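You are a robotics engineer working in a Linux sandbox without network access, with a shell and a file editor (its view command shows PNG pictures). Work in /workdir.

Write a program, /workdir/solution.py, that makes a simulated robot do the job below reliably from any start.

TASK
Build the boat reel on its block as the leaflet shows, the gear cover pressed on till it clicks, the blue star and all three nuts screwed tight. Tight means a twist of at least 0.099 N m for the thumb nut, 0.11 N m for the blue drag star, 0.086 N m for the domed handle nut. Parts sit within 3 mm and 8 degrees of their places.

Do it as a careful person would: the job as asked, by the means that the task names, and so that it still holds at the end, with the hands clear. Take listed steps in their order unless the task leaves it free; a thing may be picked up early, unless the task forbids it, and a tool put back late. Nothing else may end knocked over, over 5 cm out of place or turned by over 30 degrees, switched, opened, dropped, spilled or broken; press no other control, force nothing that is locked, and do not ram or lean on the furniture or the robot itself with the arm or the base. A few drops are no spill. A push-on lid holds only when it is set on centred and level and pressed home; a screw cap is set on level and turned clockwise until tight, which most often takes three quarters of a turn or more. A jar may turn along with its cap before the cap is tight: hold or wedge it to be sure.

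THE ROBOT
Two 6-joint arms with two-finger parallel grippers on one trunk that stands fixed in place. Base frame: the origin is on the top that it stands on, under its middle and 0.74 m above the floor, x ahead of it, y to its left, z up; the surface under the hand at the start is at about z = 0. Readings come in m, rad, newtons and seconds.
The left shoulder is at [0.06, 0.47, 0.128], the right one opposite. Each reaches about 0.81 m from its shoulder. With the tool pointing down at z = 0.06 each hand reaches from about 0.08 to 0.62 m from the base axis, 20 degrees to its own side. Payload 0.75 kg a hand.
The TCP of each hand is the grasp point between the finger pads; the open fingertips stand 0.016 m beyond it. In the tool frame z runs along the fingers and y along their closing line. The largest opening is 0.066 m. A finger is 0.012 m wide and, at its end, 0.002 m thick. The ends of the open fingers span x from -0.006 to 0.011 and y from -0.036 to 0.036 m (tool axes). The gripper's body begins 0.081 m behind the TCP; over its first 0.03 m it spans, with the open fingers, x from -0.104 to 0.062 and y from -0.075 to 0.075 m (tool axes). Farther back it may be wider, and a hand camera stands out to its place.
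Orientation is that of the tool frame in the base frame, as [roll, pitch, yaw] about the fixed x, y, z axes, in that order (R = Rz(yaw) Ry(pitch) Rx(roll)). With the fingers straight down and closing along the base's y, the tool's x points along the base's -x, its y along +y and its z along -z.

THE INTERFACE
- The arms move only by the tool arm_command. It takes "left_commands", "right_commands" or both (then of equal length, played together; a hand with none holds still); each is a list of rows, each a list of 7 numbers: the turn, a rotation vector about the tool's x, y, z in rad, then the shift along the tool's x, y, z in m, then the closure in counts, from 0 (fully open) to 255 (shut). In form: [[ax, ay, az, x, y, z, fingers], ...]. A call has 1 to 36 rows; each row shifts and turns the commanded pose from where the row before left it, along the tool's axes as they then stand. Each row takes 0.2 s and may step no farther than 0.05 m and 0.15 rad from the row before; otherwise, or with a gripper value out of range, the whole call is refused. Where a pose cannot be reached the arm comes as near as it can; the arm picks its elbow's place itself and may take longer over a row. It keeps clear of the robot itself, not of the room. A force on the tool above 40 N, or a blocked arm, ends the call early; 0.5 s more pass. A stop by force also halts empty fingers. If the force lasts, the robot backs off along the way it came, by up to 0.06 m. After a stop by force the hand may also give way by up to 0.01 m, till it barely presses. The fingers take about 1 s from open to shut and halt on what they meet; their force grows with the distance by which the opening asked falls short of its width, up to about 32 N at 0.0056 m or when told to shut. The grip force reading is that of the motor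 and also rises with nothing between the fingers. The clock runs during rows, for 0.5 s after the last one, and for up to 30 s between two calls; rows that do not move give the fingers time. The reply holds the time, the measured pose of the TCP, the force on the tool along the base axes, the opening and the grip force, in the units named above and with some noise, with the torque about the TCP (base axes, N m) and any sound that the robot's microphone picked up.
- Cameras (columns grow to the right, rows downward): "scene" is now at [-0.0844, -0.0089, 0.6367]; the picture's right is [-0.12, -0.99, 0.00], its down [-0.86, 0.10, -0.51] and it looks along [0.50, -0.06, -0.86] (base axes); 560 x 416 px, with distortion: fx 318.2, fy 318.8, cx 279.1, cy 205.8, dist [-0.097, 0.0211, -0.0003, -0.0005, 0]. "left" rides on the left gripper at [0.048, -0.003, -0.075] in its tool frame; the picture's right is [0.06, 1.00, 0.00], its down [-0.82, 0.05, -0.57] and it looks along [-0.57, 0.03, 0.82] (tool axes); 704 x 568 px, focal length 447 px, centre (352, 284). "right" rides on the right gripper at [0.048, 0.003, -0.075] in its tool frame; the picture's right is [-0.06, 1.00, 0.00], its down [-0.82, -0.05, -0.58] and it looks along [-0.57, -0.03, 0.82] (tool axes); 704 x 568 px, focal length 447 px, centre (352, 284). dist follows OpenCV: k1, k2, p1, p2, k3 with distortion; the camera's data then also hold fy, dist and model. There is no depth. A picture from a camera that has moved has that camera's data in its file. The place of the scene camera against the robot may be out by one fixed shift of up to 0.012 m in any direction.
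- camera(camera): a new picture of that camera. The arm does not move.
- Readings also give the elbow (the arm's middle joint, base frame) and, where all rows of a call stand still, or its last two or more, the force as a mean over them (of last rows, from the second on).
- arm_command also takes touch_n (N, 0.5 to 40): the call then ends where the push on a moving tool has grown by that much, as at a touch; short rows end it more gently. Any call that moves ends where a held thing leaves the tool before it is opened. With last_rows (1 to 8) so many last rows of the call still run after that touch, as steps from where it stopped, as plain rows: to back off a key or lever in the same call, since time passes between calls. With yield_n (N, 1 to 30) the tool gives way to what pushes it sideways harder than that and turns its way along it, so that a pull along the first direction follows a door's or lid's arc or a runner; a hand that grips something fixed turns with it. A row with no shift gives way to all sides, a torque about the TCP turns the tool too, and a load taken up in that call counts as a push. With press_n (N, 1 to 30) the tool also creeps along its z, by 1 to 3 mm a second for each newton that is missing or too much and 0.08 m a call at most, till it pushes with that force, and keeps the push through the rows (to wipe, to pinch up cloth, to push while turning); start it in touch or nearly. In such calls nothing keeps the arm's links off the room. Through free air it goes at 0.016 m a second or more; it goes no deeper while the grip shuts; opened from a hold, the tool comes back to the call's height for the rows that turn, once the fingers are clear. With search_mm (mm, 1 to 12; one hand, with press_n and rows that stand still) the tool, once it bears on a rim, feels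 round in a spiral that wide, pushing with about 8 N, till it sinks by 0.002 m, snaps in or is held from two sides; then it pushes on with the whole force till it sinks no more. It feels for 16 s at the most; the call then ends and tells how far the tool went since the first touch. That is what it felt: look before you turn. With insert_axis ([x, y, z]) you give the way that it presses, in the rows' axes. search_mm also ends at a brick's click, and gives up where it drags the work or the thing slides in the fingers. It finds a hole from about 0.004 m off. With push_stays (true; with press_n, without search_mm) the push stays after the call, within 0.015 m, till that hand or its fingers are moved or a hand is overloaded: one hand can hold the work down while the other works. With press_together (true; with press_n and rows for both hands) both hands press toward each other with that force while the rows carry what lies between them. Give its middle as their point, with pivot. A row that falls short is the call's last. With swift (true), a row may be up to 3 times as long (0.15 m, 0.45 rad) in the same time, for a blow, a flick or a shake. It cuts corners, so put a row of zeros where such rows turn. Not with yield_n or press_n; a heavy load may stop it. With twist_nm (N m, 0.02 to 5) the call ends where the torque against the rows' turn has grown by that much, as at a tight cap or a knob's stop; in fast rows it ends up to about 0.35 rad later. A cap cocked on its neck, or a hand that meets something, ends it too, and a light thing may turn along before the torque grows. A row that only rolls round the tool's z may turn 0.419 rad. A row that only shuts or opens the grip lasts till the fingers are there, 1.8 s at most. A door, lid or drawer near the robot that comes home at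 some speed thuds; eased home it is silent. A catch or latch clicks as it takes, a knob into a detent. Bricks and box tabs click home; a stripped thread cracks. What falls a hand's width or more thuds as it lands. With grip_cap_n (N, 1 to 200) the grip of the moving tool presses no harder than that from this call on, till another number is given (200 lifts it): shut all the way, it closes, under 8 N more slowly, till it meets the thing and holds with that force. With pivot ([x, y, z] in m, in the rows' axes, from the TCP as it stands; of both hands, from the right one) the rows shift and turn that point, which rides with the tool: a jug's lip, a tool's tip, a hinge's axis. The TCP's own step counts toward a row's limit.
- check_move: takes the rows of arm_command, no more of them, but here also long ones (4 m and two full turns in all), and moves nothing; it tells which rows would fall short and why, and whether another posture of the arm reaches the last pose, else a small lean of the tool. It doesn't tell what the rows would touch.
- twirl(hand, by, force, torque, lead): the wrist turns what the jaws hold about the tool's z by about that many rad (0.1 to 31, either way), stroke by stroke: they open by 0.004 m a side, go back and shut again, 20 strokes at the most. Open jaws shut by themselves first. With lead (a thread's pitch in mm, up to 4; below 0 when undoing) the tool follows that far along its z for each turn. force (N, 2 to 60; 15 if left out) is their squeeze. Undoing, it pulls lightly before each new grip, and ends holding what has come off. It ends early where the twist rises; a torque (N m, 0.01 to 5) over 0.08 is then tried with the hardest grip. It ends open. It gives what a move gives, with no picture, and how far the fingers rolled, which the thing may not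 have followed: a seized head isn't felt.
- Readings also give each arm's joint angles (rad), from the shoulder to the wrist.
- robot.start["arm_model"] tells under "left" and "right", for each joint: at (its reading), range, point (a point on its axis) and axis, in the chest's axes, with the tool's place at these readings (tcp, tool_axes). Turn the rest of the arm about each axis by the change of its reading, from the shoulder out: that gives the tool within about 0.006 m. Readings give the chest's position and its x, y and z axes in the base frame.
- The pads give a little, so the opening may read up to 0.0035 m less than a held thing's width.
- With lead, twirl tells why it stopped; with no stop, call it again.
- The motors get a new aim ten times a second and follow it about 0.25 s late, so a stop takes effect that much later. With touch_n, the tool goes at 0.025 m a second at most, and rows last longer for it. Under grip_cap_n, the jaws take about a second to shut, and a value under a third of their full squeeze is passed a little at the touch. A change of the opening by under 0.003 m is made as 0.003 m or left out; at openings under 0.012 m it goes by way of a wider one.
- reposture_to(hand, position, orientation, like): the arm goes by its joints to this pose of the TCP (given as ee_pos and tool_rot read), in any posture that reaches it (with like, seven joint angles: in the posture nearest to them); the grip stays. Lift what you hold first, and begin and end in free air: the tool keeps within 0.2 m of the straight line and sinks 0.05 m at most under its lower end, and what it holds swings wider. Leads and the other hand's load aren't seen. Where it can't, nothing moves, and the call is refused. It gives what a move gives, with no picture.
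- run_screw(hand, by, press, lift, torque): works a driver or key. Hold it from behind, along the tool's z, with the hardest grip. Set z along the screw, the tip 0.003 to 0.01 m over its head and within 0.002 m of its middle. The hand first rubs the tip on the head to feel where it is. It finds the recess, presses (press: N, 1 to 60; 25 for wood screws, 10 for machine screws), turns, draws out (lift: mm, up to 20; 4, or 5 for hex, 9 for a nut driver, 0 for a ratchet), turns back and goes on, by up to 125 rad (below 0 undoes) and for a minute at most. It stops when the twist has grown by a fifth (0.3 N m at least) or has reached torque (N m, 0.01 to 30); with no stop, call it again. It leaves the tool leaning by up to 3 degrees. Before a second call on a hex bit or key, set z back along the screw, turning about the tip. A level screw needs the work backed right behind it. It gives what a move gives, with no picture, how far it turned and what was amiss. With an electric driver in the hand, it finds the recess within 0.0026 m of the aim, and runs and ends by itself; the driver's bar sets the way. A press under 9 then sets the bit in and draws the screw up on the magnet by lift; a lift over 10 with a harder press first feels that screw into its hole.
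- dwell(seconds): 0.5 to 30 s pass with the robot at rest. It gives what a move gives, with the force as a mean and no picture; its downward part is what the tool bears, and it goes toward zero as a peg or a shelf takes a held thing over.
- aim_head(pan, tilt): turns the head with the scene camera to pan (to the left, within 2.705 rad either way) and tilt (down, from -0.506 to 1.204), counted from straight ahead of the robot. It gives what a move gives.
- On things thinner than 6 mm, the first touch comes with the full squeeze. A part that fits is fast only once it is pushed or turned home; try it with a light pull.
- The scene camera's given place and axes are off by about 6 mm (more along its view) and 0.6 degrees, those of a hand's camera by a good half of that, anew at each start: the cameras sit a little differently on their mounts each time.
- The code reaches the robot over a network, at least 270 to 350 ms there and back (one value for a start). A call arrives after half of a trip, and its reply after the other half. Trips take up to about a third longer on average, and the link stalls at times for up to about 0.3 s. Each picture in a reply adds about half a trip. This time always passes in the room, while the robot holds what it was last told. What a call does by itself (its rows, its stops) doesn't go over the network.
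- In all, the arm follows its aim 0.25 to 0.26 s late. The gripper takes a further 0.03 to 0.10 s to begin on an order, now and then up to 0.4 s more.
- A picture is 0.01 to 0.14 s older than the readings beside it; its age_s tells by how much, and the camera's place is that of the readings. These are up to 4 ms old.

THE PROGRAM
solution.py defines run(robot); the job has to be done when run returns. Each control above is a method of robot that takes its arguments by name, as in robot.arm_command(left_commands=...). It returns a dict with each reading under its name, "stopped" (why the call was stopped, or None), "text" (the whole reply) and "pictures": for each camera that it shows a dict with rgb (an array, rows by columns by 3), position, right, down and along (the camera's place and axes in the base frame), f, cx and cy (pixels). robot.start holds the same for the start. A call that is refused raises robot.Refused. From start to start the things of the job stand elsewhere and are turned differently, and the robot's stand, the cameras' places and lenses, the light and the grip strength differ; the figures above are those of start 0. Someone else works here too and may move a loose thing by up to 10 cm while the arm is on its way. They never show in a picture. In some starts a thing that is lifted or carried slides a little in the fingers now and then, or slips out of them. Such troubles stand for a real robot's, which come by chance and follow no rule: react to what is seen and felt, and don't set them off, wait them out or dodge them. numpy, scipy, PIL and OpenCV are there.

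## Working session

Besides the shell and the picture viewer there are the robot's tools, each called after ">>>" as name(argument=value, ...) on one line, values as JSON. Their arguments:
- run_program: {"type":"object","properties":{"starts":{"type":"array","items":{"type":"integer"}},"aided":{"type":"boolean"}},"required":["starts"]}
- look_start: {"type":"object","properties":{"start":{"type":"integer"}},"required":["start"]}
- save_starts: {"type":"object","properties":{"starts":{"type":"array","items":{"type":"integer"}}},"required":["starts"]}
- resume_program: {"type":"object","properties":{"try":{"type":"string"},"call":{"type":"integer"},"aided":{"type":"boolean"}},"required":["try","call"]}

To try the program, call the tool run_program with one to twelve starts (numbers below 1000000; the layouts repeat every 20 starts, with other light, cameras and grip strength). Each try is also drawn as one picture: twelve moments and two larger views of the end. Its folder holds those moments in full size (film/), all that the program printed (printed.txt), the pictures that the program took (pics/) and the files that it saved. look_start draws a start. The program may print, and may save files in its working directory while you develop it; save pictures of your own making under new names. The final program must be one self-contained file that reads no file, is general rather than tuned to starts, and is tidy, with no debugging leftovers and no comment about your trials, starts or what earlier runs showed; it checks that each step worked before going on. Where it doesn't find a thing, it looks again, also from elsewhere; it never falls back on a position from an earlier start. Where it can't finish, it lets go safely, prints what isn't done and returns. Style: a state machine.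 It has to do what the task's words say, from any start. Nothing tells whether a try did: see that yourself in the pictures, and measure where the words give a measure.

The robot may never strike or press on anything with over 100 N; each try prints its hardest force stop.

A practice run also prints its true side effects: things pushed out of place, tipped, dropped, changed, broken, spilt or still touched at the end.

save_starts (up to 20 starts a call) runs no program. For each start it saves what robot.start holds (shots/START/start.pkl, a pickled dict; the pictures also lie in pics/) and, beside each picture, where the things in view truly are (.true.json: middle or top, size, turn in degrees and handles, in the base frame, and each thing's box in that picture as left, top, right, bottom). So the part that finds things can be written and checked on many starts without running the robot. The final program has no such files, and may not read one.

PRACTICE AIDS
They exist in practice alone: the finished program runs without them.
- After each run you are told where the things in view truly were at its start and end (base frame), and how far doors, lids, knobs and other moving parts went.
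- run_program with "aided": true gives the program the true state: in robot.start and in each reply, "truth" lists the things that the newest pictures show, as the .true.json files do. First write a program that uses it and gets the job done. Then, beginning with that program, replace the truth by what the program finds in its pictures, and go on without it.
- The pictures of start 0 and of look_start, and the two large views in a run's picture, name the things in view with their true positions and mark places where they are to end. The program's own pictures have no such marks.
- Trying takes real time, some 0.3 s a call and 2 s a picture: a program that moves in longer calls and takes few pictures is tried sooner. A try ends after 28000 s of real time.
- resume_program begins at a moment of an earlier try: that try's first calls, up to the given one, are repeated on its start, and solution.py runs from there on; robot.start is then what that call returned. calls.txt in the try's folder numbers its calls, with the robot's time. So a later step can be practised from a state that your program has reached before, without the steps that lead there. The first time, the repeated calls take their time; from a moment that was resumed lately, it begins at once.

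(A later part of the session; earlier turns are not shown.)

```bash
cd /workdir; cat src/50_arm.py; cat src/60_cell.py
```

```text
# ---------------------------------------------------------------- the arms

SHOULDER = np.array([0.06, -0.47, 0.128])
UPPER_ARM, FOREARM, HAND = np.array([0.05955, 0.0, 0.3]), 0.3, 0.1997
JOINTS_LOW = np.array([-1.2, -1.7, 0.45, -1.7, 0.25, -3.0])
JOINTS_HIGH = np.array([1.322, 1.19, 2.9, 1.7, 2.16, 3.0])
DOWN = np.diag([-1.0, 1.0, -1.0])
OPEN = 0.066
TIP = 0.016


def level(yaw):
    """The tool pointing down, turned about the vertical."""
    return rot_z(yaw) @ DOWN


def forward(mirror, q):
    """The tool's pose in the base frame, and the joints' twists. mirror is 1 on the right, -1 on the left."""
    p, R, twists = SHOULDER * [1, mirror, 1], np.eye(3), []
    links = (None, UPPER_ARM, FOREARM * UP, None, None, HAND * UP)
    for angle, link, rolls in zip(q, links, (True, False, False, True, False, True)):
        axis = mirror * R[:, 2] if rolls else R[:, 1]
        twists.append(np.r_[np.cross(p, axis), axis])
        R = R @ (rot_z(mirror * angle) if rolls else rot_y(angle))
        p = p if link is None else p + R @ link
    return Pose(p, R), np.array(twists).T


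def inverse(mirror, p, R):
    """The joint angles for any number of tool poses. Beyond the reach, the elbow comes out straight."""
    wrist = p - R[..., 2] * HAND - SHOULDER * [1, mirror, 1]
    upper, kink = np.linalg.norm(UPPER_ARM), math.atan2(UPPER_ARM[0], UPPER_ARM[2])
    waist = np.arctan2(wrist[..., 1], wrist[..., 0])
    bend = np.arccos(np.clip((np.sum(wrist ** 2, axis=-1) - upper ** 2 - FOREARM ** 2) / (2 * upper * FOREARM), -1, 1))
    pitch = (np.arctan2(np.hypot(wrist[..., 0], wrist[..., 1]), wrist[..., 2])
             - np.arctan2(FOREARM * np.sin(bend), upper + FOREARM * np.cos(bend)))
    c, s, cp, sp = np.cos(waist), np.sin(waist), np.cos(pitch + bend), np.sin(pitch + bend)
    rest = np.stack([np.stack([c * cp, s * cp, -sp], -1), np.stack([-s, c, 0 * c], -1),
                     np.stack([c * sp, s * sp, cp], -1)], -2) @ R
    return np.stack([mirror * waist, pitch - kink, bend + kink, mirror * np.arctan2(rest[..., 1, 2], rest[..., 0, 2]),
                     np.arccos(np.clip(rest[..., 2, 2], -1, 1)),
                     mirror * np.arctan2(rest[..., 2, 1], -rest[..., 2, 0])], -1)


def finger_shape(gap):
    """The edges of both fingers that the hand's camera sees, in the tool frame."""
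    shape = Shape()
    for side in (1, -1):
        near, far = np.array([7.5, side * gap * 500, 16]), np.array([-2.55, side * gap * 500, 16])
        outer = near + [0, side * 1.56, 0]
        back, inward = np.array([0.199, side * 0.447, -1]), np.array([-0.358, side * 0.1, -1])
        shape.segment(near - [1, 0, 0], far + [1, 0, 0], [0, -side, 0], DARK, 8)
        shape.segment(near + [0, side * 0.4, 0], outer - [0, side * 0.4, 0], [1, 0, 0.3], DARK, 2)
        shape.segment(outer + back, outer + 28 * back, [1, side, 0], DARK, 16)
        shape.segment(far + inward, far + 45 * inward, [-1, -side, 0], DARK, 20)
    return shape


class Placed(Body):
    """A camera or a thing whose pose is estimated, on the table or riding on an arm's tool."""

    def __init__(self, belief, shape, pose, sigma, carrier=None):
        self.belief, self.shape, self.carrier = belief, shape, carrier
        self.place = Unknown(belief, pose, sigma)

    @property
    def pose(self):
        return self.carrier.pose * self.place.value if self.carrier else self.place.value

    def twists(self):
        """How it moves with each of the estimated errors."""
        rows = self.carrier.twists() if self.carrier else np.zeros((6, len(self.belief.cov)))
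        rows[:, self.place.slot] = twists_about(self.pose.p, self.carrier.pose.R if self.carrier else np.eye(3))
        return rows

    def hand_to(self, carrier):
        """Let it ride on another carrier (None: the table), where it is now."""
        pose, motion = self.pose, self.twists()
        self.carrier, self.place.value = carrier, carrier.pose.inv() * pose if carrier else pose
        frame = twists_about(pose.p, carrier.pose.R if carrier else np.eye(3))
        self.belief.redefine(self.place, np.linalg.solve(frame, motion - carrier.twists() if carrier else motion))


class Arm:
    """One arm: where its tool truly is on the board, and how to move it in spite of friction."""

    WOBBLE = np.array([0.4 * MM] * 3 + [0.1 * DEG] * 3)

    def __init__(self, robot, side, belief):
        self.robot, self.side, self.belief = robot, side, belief
        self.mirror = 1 if side == "right" else -1
        self.base = Unknown(belief, Pose(), [10 * MM, 10 * MM, 1.5 * MM, 0.2 * DEG, 0.2 * DEG, 1 * DEG])
        self.offsets = Unknown(belief, np.zeros(6), np.array([2, 1.5, 2, 6, 3, 5]) * DEG)
        self.backlash = Unknown(belief, np.zeros(6), np.array([0.1, 0.05, 0.05, 0.15, 0.1, 0.15]) * DEG)
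        self.sag = Unknown(belief, np.zeros(2), [1 * DEG] * 2)
        self.wobble = Unknown(belief, np.zeros(6), self.WOBBLE)
        self.play, self.bias, self.friction = np.zeros(6), np.zeros(6), np.full(6, 0.003)
        self.aim, self.aim_known, self.diverted, self.reply = self._read_pose(robot.start), False, False, robot.start
        self.q, self.gap, self.closure, self.clicked = inverse(self.mirror, self.aim.p, self.aim.R), OPEN, 0, False
        self.given_mount = self.aim.inv() * View(robot.start["pictures"][side]).pose
        self.camera = Placed(belief, None, self.given_mount, [3.5 * MM, 2 * MM, 4.5 * MM] + [0.4 * DEG] * 3, self)
        self.fingers = Placed(belief, finger_shape(OPEN), Pose(), [0.1 * MM] * 3 + [0.05 * DEG] * 3, self)
        self._update()
        tool_shift = np.linalg.inv(twists_about(self.pose.p, np.eye(3)))[:3] @ self.twists()
        tool_shift[:, self.base.slot] = 0
        belief.observe(tool_shift, np.zeros(3), [8 * MM] * 3)

    def _read_pose(self, reply):
        return Pose(reply[self.side + "_ee_pos"], Rotation.from_euler("xyz", reply[self.side + "_tool_rot"]).as_matrix())

    @staticmethod
    def _levers(q):
        """How hard gravity bends the shoulder and the elbow, from the middle of the work area on."""
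        fore = np.sin(q[..., 1] + q[..., 2])
        return np.stack([0.55 * (np.sin(q[..., 1] + 0.2) - 0.5) + 0.45 * (fore - 1), fore - 1], -1)

    def _errors(self, q):
        errors = self.offsets.value + self.backlash.value * self.play + 0 * q
        errors[..., 1:3] += self.sag.value * self._levers(q)
        return errors

    def _update(self):
        """Work out the true pose anew if the readings or the estimates have changed."""
        key = np.r_[self.q + self._errors(self.q), self.base.value.p, self.wobble.value].tobytes()
        if key != getattr(self, "_key", None):
            tool, self._joint_twists = forward(self.mirror, self.q + self._errors(self.q))
            self._key, self._pose = key, (self.base.value * tool).nudged(self.wobble.value)

    @property
    def pose(self):
        self._update()
        return self._pose

    def pose_at(self, q):
        """Where the tool truly would be at these joint readings."""
        return (self.base.value * forward(self.mirror, q + self._errors(q))[0]).nudged(self.wobble.value)

    def twists(self):
        self._update()
        base, rows = self.base.value, np.zeros((6, len(self.belief.cov)))
        joints = twists_about(base.p, base.R) @ self._joint_twists
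        rows[:, self.base.slot] = twists_about(base.p, np.eye(3))
        rows[:, self.offsets.slot] = joints
        rows[:, self.backlash.slot] = joints * self.play
        rows[:, self.sag.slot] = joints[:, 1:3] * self._levers(self.q)
        rows[:, self.wobble.slot] = twists_about(self._pose.p, np.eye(3))
        return rows

    def joints_for(self, p, R):
        """The joint readings at which the tool truly has these poses."""
        back, wobble = self.base.value.inv(), self.wobble.value
        q = inverse(self.mirror, back(p - wobble[:3]), back.R @ rot(-wobble[3:]) @ R)
        q = q - self._errors(q - self.offsets.value)
        q[..., 5] = wrap(q[..., 5])
        return q

    def room(self, p, R):
        """How far the joints stay from their limits at these poses (rad; below 0: out of reach)."""
        q = self.joints_for(p, R)
        straight = q[..., 2] + self.offsets.value[2] - 0.3
        radius = np.linalg.norm(UPPER_ARM) * np.sin(q[..., 1] + 0.196) + FOREARM * np.sin(q[..., 1] + q[..., 2])
        limits = np.minimum(q - JOINTS_LOW, JOINTS_HIGH - q).min(axis=-1)
        return np.minimum(np.minimum(limits, straight), 3 * (radius - 0.18))

    def _moved_to(self, q, via=()):
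        """Take in new joint readings, reached by way of the given ones."""
        way = np.diff([self.q, *via, q], axis=0)
        for step in way:
            self.play = np.clip(self.play + step / 0.002, -1, 1)
        keep = math.exp(-np.sum(np.abs(way) * [1, 1, 1, 0.5, 0.5, 0.15]) / 0.6)
        rows = np.zeros((6, len(self.belief.cov)))
        rows[:, self.wobble.slot] = keep * np.eye(6)
        self.belief.redefine(self.wobble, rows)
        self.belief.loosen(self.wobble, self.WOBBLE * math.sqrt(1 - keep ** 2))
        self.q, self.wobble.value = q, keep * self.wobble.value

    def take_in(self, reply, via=(), steered=False):
        """Note the readings. After a stop, or where the robot steered by itself, the aim is not the one sent."""
        read = self._read_pose(reply)
        self._moved_to(inverse(self.mirror, read.p, read.R), via)
        self.gap, self.reply = reply[self.side + "_finger_gap"], reply
        self.diverted = steered or bool(reply["stopped"]) or "out of reach" in reply["text"]
        self.clicked |= bool(re.search("heard:.*(snap|click)", reply["text"]))
        if self.diverted:
            self.aim, self.aim_known = forward(self.mirror, self.q + self.bias)[0] if reply["stopped"] else read, False

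    def picture(self):
        return self.mask_fingers(View(self.robot.camera(camera=self.side)["pictures"][self.side]))

    def mask_fingers(self, view):
        covered, y = np.zeros((view.height, view.width), np.uint8), self.gap * 500
        finger = np.array([[7.5, y, 16], [7.5, y + 1.6, 16], [16.5, y + 21.7, -29], [16.5, y + 120, -29],
                           [-25, y + 120, -50], [-26.1, y + 6.6, -50], [-2.5, y, 16]]) * MM
        for side in (1, -1):
            corners = view.project(finger * [1, side, 1], self.camera.place.value)[0]
            cv2.fillPoly(covered, [np.round(corners).astype(np.int32)], 1)
        view.free, view.pose = cv2.dilate(covered, np.ones((9, 9), np.uint8)) == 0, self.camera.pose
        return view

    def _rows(self, aims):
        """Rows that lead through the aims. The robot keeps four decimals, and so does the aim that is noted."""
        rows = []
        for aim in aims:
            whole = aim.minus(self.aim)
            for left in range(math.ceil(max(np.linalg.norm(whole[3:]) / 0.149, np.linalg.norm(whole[:3]) / 0.048, 1e-6)), 0, -1):
                step = self.aim.inv() * aim
                turn, shift = np.round(rotvec(step.R) / left, 4), np.round(step.p / left, 4)
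                rows.append([*turn.tolist(), *shift.tolist(), self.closure])
                self.aim = self.aim * Pose(shift, rot(turn))
        return rows

    @property
    def still(self):
        return [0, 0, 0, 0, 0, 0, self.closure]

    def send(self, rows, via=(), **options):
        for first in range(0, len(rows), 36):
            reply = self.robot.arm_command(**{self.side + "_commands": rows[first:first + 36]}, **options)
            if reply["stopped"]:
                break
        self.take_in(reply, via, "press_n" in options)
        return reply

    def drive(self, path, free=True, rest=1, **options):
        """Lead the joints through the path. Each aim runs ahead by the joint's friction.

        In free air, what is left over at the end goes into the estimates of friction and sag, or of the aim.
        """
        at, lead, aims = self.q.copy(), np.zeros(6), []
        for q in path:
            moves = np.abs(q - at) > [0.0006, 0.0005, 0.0006, 0.0008, 0.0008, 0.003]
            lead, at = np.where(moves, np.sign(q - at), lead), np.where(moves, q, at)
            aims.append(forward(self.mirror, at + self.bias + lead * self.friction)[0])
        reply = self.send(self._rows(aims) + [self.still] * rest, path[:-1], **options)
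        left = np.clip(at - self.q, -0.02, 0.02)
        if free and not self.diverted and not self.aim_known:
            self.aim = forward(self.mirror, inverse(self.mirror, self.aim.p, self.aim.R) - 0.6 * left)[0]
        elif free and not self.diverted:
            self.bias = np.clip(self.bias + (0.6 if len(path) > 8 else 0.35) * left, -0.035, 0.035)
            self.friction = np.clip(self.friction + 0.15 * left * lead, 0.0005, 0.025)
        return reply

    def renew_aim(self):
        """In free air: give the aim outright, so that it is known again."""
        aim = forward(self.mirror, np.clip(self.q + self.bias, JOINTS_LOW, JOINTS_HIGH))[0]
        position, angles = np.round(aim.p + 4 * MM * UP, 4), np.round(Rotation.from_matrix(aim.R).as_euler("xyz"), 3)
        self.aim_known = True
        try:
            reply = self.robot.reposture_to(hand=self.side, position=position.tolist(), orientation=angles.tolist(),
                                            like=self.reply[self.side + "_joint angles"])
        except self.robot.Refused:
            return
        self.aim = Pose(position, Rotation.from_euler("xyz", angles).as_matrix())
        self.take_in(reply)

    def learn_friction(self):
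        """Rock all joints slowly to and fro, and see how far each trails its aim."""
        middle, trails = inverse(self.mirror, self.aim.p, self.aim.R) - [0.03, 0.02, 0, 0, 0, 0], []
        for side in (1, -1, 1, -1):
            swing = side * np.array([0.015, 0.025, 0.02, 0.03, 0.02, 0.025])
            self.send(self._rows([forward(self.mirror, middle + share * swing)[0] for share in np.linspace(0, 1, 8)]))
            trails.append(middle + swing - self.q)
        self.bias = np.mean(trails, axis=0)
        self.friction = np.maximum(np.mean(trails[::2], axis=0) - self.bias, 0.001)

    def line(self, start, goal, pace, ease):
        """Joint readings along a straight line, from the readings start to the tool pose goal."""
        first = self.pose_at(start)
        end = self.joints_for(goal.p, goal.R)
        swing = rotvec(turn_between(first.R[:, 2], goal.R[:, 2]))
        count = math.ceil(max(np.linalg.norm(goal.p - first.p) / pace, np.linalg.norm(swing) / (3 * pace),
                              abs(end[5] - start[5]) / 0.14, 1e-6))
        shares = np.arange(1, count + 1) / count
        if ease:
            shares = np.r_[shares[:-1], 1 - np.array([0.5, 0.22, 0.08, 0.02, 0]) / count]
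        path = self.joints_for(first.p + shares[:, None] * (goal.p - first.p),
                               np.array([rot(swing * share) @ first.R for share in shares]))
        path[:, 5] = start[5] + shares * (end[5] - start[5])
        return list(path)

    def go(self, *goals, pace=0.03, **options):
        """Move the tool in straight lines through the poses."""
        path = [self.q]
        for goal in goals:
            path += self.line(path[-1], goal, pace, goal is goals[-1])
        return self.drive(path[1:], **options)

    def edge(self, shift, turn=0.0, point=(0, 0, 0), **options):
        """Shift a point of the tool a little and roll the tool, by the shoulder and the wrist alone."""
        joints = twists_about(self.base.value.p, self.base.value.R) @ self._joint_twists
        speeds = np.linalg.inv(twists_about(self.pose(point), np.eye(3))) @ joints
        used, step = [1, 3, 4, 5], np.zeros(6)
        step[used] = np.linalg.solve(np.vstack([speeds[:3], speeds[5]])[:, used], np.r_[shift, turn])
        step[5] *= abs(step[5]) > 0.008
        count = max(3, math.ceil(np.linalg.norm(shift) / (2 * MM)))
        return self.drive([self.q + step * (k + 1) / count for k in range(count)], **options)

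    def settle(self, goal, point=(0, 0, 0), within=0.4 * MM, tries=6):
        """Correct what friction has left over, till a point of the tool is where it would be at goal."""
        for _ in range(tries):
            shift, turn = goal(point) - self.pose(point), goal.minus(self.pose)[3:]
            if np.linalg.norm(shift) > 5 * MM or np.linalg.norm(turn[:2]) > 1.8 * DEG:
                self.go(goal)
            elif np.linalg.norm(shift[:2]) > within or abs(shift[2]) > 2 * within or abs(turn[2]) > 0.8 * DEG:
                self.edge(shift, turn[2], point)
            else:
                return True
        return False

    @property
    def roll(self):
        """The last joint's angle, counted about the tool's z."""
        return self.mirror * self.q[5]

    def roll_to(self, roll):
        """Roll the tool quickly about its own z."""
        count = math.ceil(abs(roll - self.roll) / 0.4 - 0.05)
        if count > 0:
            step = round((roll - self.roll) / (count + 0.05), 4)
            self.aim *= Pose(R=rot_z(step * count))
            self.send([[0, 0, step, 0, 0, 0, self.closure]] * count + [self.still])

    def grip(self, gap, rest=2, **options):
        """Open or close the fingers to a gap."""
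        self.closure = int(round(255 * np.clip(1 - gap / OPEN, 0, 1)))
        return self.send([self.still] * (1 + rest), **options)
# ---------------------------------------------------------------- the work place

class Trouble(Exception):
    """A step did not work."""


class Part(Placed):
    """One of the reel's parts. It has a seat once it is mounted."""

    def __init__(self, belief, kind, pose, sigma):
        super().__init__(belief, kind.shape, pose, sigma)
        self.kind, self.seat, self.doubts = kind, None, 0

    def loosen(self, *sigmas, **more):
        self.belief.loosen(self.place, spread(*sigmas, **more))


class Cell:
    """The robot and what it knows of its surroundings, in the board's axes."""

    def __init__(self, robot):
        self.robot, self.belief, self.kinds = robot, Belief(), make_kinds()
        self.arms = [Arm(robot, side, self.belief) for side in ("left", "right")]
        self.parts, self.missing, self.working = [], [self.kinds[seat.kind] for seat in SEATS], None
        self.board = Placed(self.belief, board_shape(), Pose(), np.zeros(6))
        self.frame = Placed(self.belief, frame_shape(), Pose(SPINDLE), spread(0.3, 0, 0, 0.2))
        self.leaflet = Placed(self.belief, leaflet_shape(), Pose([0.183, 0, 0]), np.array([10 * MM, 45 * MM, 0, 0, 0, 3 * DEG]))
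        self.base, self.ground = Pose(), None

    def find_board(self):
        """Spread the arms, look down with the head and set up the board's axes."""
        for arm in self.arms:
            arm.renew_aim()
            arm.go(self.parking(arm), pace=0.04)
        for pan, tilt, ahead in ((0, 1.1, 0.28), (0.15, 1.0, 0.36), (-0.15, 1.2, 0.22)):
            self.robot.aim_head(pan=pan, tilt=tilt)
            view, belief = View(self.robot.camera(camera="scene")["pictures"]["scene"]), Belief()
            board = Placed(belief, self.board.shape, Pose([ahead, 0, 0]), spread(60, 0, 0, 6))
            head = Placed(belief, None, view.pose, spread(7, 0.5))
            if belief.lock_on(view, head, [board])[0][0] > 0.7:
                break
        else:
            raise Trouble("the board is not to be seen")
        self.base = board.pose.inv()
        for arm in self.arms:
            arm.base.value = self.base
        head = Placed(self.belief, None, self.base * head.pose, spread(3, 0.5))
        self.belief.absorb(view, head, [self.board, self.frame])
        self.belief.lock_on(view, head, [self.leaflet])
        self.belief.loosen(self.leaflet.place, spread(1.5, 0, 0, 0.4))
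        self.map_ground()

    def map_ground(self):
        self.ground = Terrain.bare([arm.base.value * Pose(SHOULDER * [1, arm.mirror, 0]) for arm in self.arms], self.leaflet.pose)

    def calibrate(self, arm):
        """Learn where the camera sits on the hand and what the joints' readings are off by. Gives the views."""
        out, backdrop = -arm.mirror, View(self.robot.start["pictures"][arm.side])
        backdrop.rgb = np.maximum(backdrop.rgb, arm.picture().rgb)
        for x, y, yaw in ((0.0, 0.12, 1.2), (0.02, 0.1, 1.8), (-0.04, 0.16, 0.8)):
            self.travel(arm, Pose([x, out * y, 0.24], level(arm.mirror * yaw)))
            view, before = arm.picture(), self.belief.snapshot()
            backdrop.rgb = np.maximum(backdrop.rgb, view.rgb)
            if self.belief.lock_on(backdrop, arm.camera, [arm.fingers])[0][0] > 0.88:
                arm.mask_fingers(view)
                if self.belief.lock_on(view, arm.camera, [self.board, self.frame])[1][0] > 0.65:
                    break
            self.belief.restore(before)
        else:
            raise Trouble(f"the {arm.side} hand's camera does not show what it should")
        views = []
        for x, y, z, yaw in ((-0.03, 0.07, 0.19, 1.2), (-0.04, 0.04, 0.17, 2.4), (-0.04, 0.03, 0.16, 0.0),
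                             (0.04, 0.12, 0.12, 2.0), (-0.05, 0.15, 0.11, 1.4)):
            arm.go(Pose([x, out * y, z], level(arm.mirror * yaw)))
            views.append(self.look(arm))
            if len(views) == 1:
                arm.learn_friction()
        self.map_ground()
        return views

    @staticmethod
    def parking(arm):
        return arm.base.value * Pose([0.32, -0.47 * arm.mirror, 0.24], DOWN)

    @property
    def clicked(self):
        return any(arm.clicked for arm in self.arms)

    def bodies(self):
        return [self.board, self.frame, self.leaflet, *self.parts]

    def terrain(self, without=None, more=()):
        standing = [part for part in self.parts if part is not without and part.carrier not in self.arms]
        return Terrain(self.ground, [self.frame, *standing, *more])

    def place_of(self, seat):
        """The pose of a part that sits on this seat."""
        host = next((part for part in self.parts if part.kind.name == seat.host and part.seat), None)
        if seat.host != "frame" and not host:
            return self.place_of(next(other for other in SEATS if other.kind == seat.host)) * Pose(seat.point)
        return (host or self.frame).pose * Pose(seat.point)

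    def seat_for(self, part):
        return [seat for seat in SEATS if seat.kind == part.kind.name][-1]

    def sits_on(self, part, seat, height):
        """Whether the part is on the seat's pin, turned the right way and no farther up than height."""
        offsets = [self.place_of(seat).inv() * pose for pose in part.kind.likenesses(part.pose)]
        return any(np.linalg.norm(offset.p[:2]) < SEATED and -SEATED < offset.p[2] < height and offset.tilt < 7 * DEG
                   and (part.kind.torque or part.kind.twins == ROUND or abs(offset.yaw) < 7 * DEG) for offset in offsets)

    def hard_to_get_later(self, part):
        """Whether the growing reel will be in the way of taking the part, so that it is better moved now."""
        if np.linalg.norm((part.pose.p - SPINDLE)[:2]) > 0.15:
            return False
        seat = self.seat_for(part)
        built = [Body(self.kinds[other.kind].shape, self.place_of(other)) for other in SEATS[:SEATS.index(seat)]]
        later = Plan(self.arms, self.terrain(part, built), part.kind, seat, self.place_of(seat))
        later.grasp(part.pose)
        if later.cost < 8:
            return False
        now = Plan(self.arms, self.terrain(part), part.kind, seat, self.place_of(seat), straight=False)
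        now.grasp(part.pose)
        return now.cost < later.cost - 1

    def add(self, sighting):
        tipped = sighting.tipped
        self.parts.append(Part(self.belief, sighting.kind, sighting.pose, spread(1.2, 3 if tipped else 0.5, 1.5 if tipped else 0.4, 2)))
        self.missing.remove(sighting.kind)

    def lose(self, part):
        self.parts.remove(part)
        self.missing.append(part.kind)

    def jolt(self):
        """The frame's block stands loose, and may have shifted under a touch."""
        self.belief.loosen(self.frame.place, spread(0.4, 0, 0, 0.3))

    def look(self, arm):
        """Take a picture with the hand's camera and fit what is known to it. Parts that are not there are left out."""
        view, bodies, before = arm.picture(), self.bodies(), self.belief.snapshot()
        view.support = dict(zip(bodies, self.belief.absorb(view, arm.camera, bodies)))
        view.absent = [body for body in bodies[2:] if view.support[body][1] > 8 and view.support[body][0] < 0.45]
        for part in self.parts:
            if view.support[part][1] > 12 and part.carrier is None:
                part.doubts = part.doubts + 1 if part in view.absent else 0
        if view.absent:
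            self.belief.restore(before)
            self.belief.absorb(view, arm.camera, [body for body in bodies if body not in view.absent], view.absent)
        return view

    def peek(self, point, distance, terrain, shun=()):
        """A view of the point by the arm that gets the better one, or None."""
        options = [(*vantage(arm, terrain, point, distance, shun), arm) for arm in self.arms]
        cost, pose, arm = min(options, key=lambda option: option[0] + 0.7 * (option[2] is not self.working))
        if cost == np.inf:
            return None
        self.travel(arm, pose)
        if arm.closure:
            arm.grip(OPEN, 0)
        return self.look(arm)

    def travel(self, arm, goal):
        """Bring the tool to goal over all that stands in the way, with the other arm parked."""
        if self.working not in (arm, None):
            self.travel(self.working, self.parking(self.working))
        self.working = arm
        if not arm.aim_known:
            arm.renew_aim()
        loads = [part.place.value(part.shape.skin[::23]) for part in self.parts if part.carrier is arm]
        arm.drive(route(arm, self.terrain(), goal, np.vstack([HAND_POINTS, finger_points(arm.gap, arm.gap), *loads])))
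        if arm.diverted:
            raise Trouble("the arm was stopped on its way")
```

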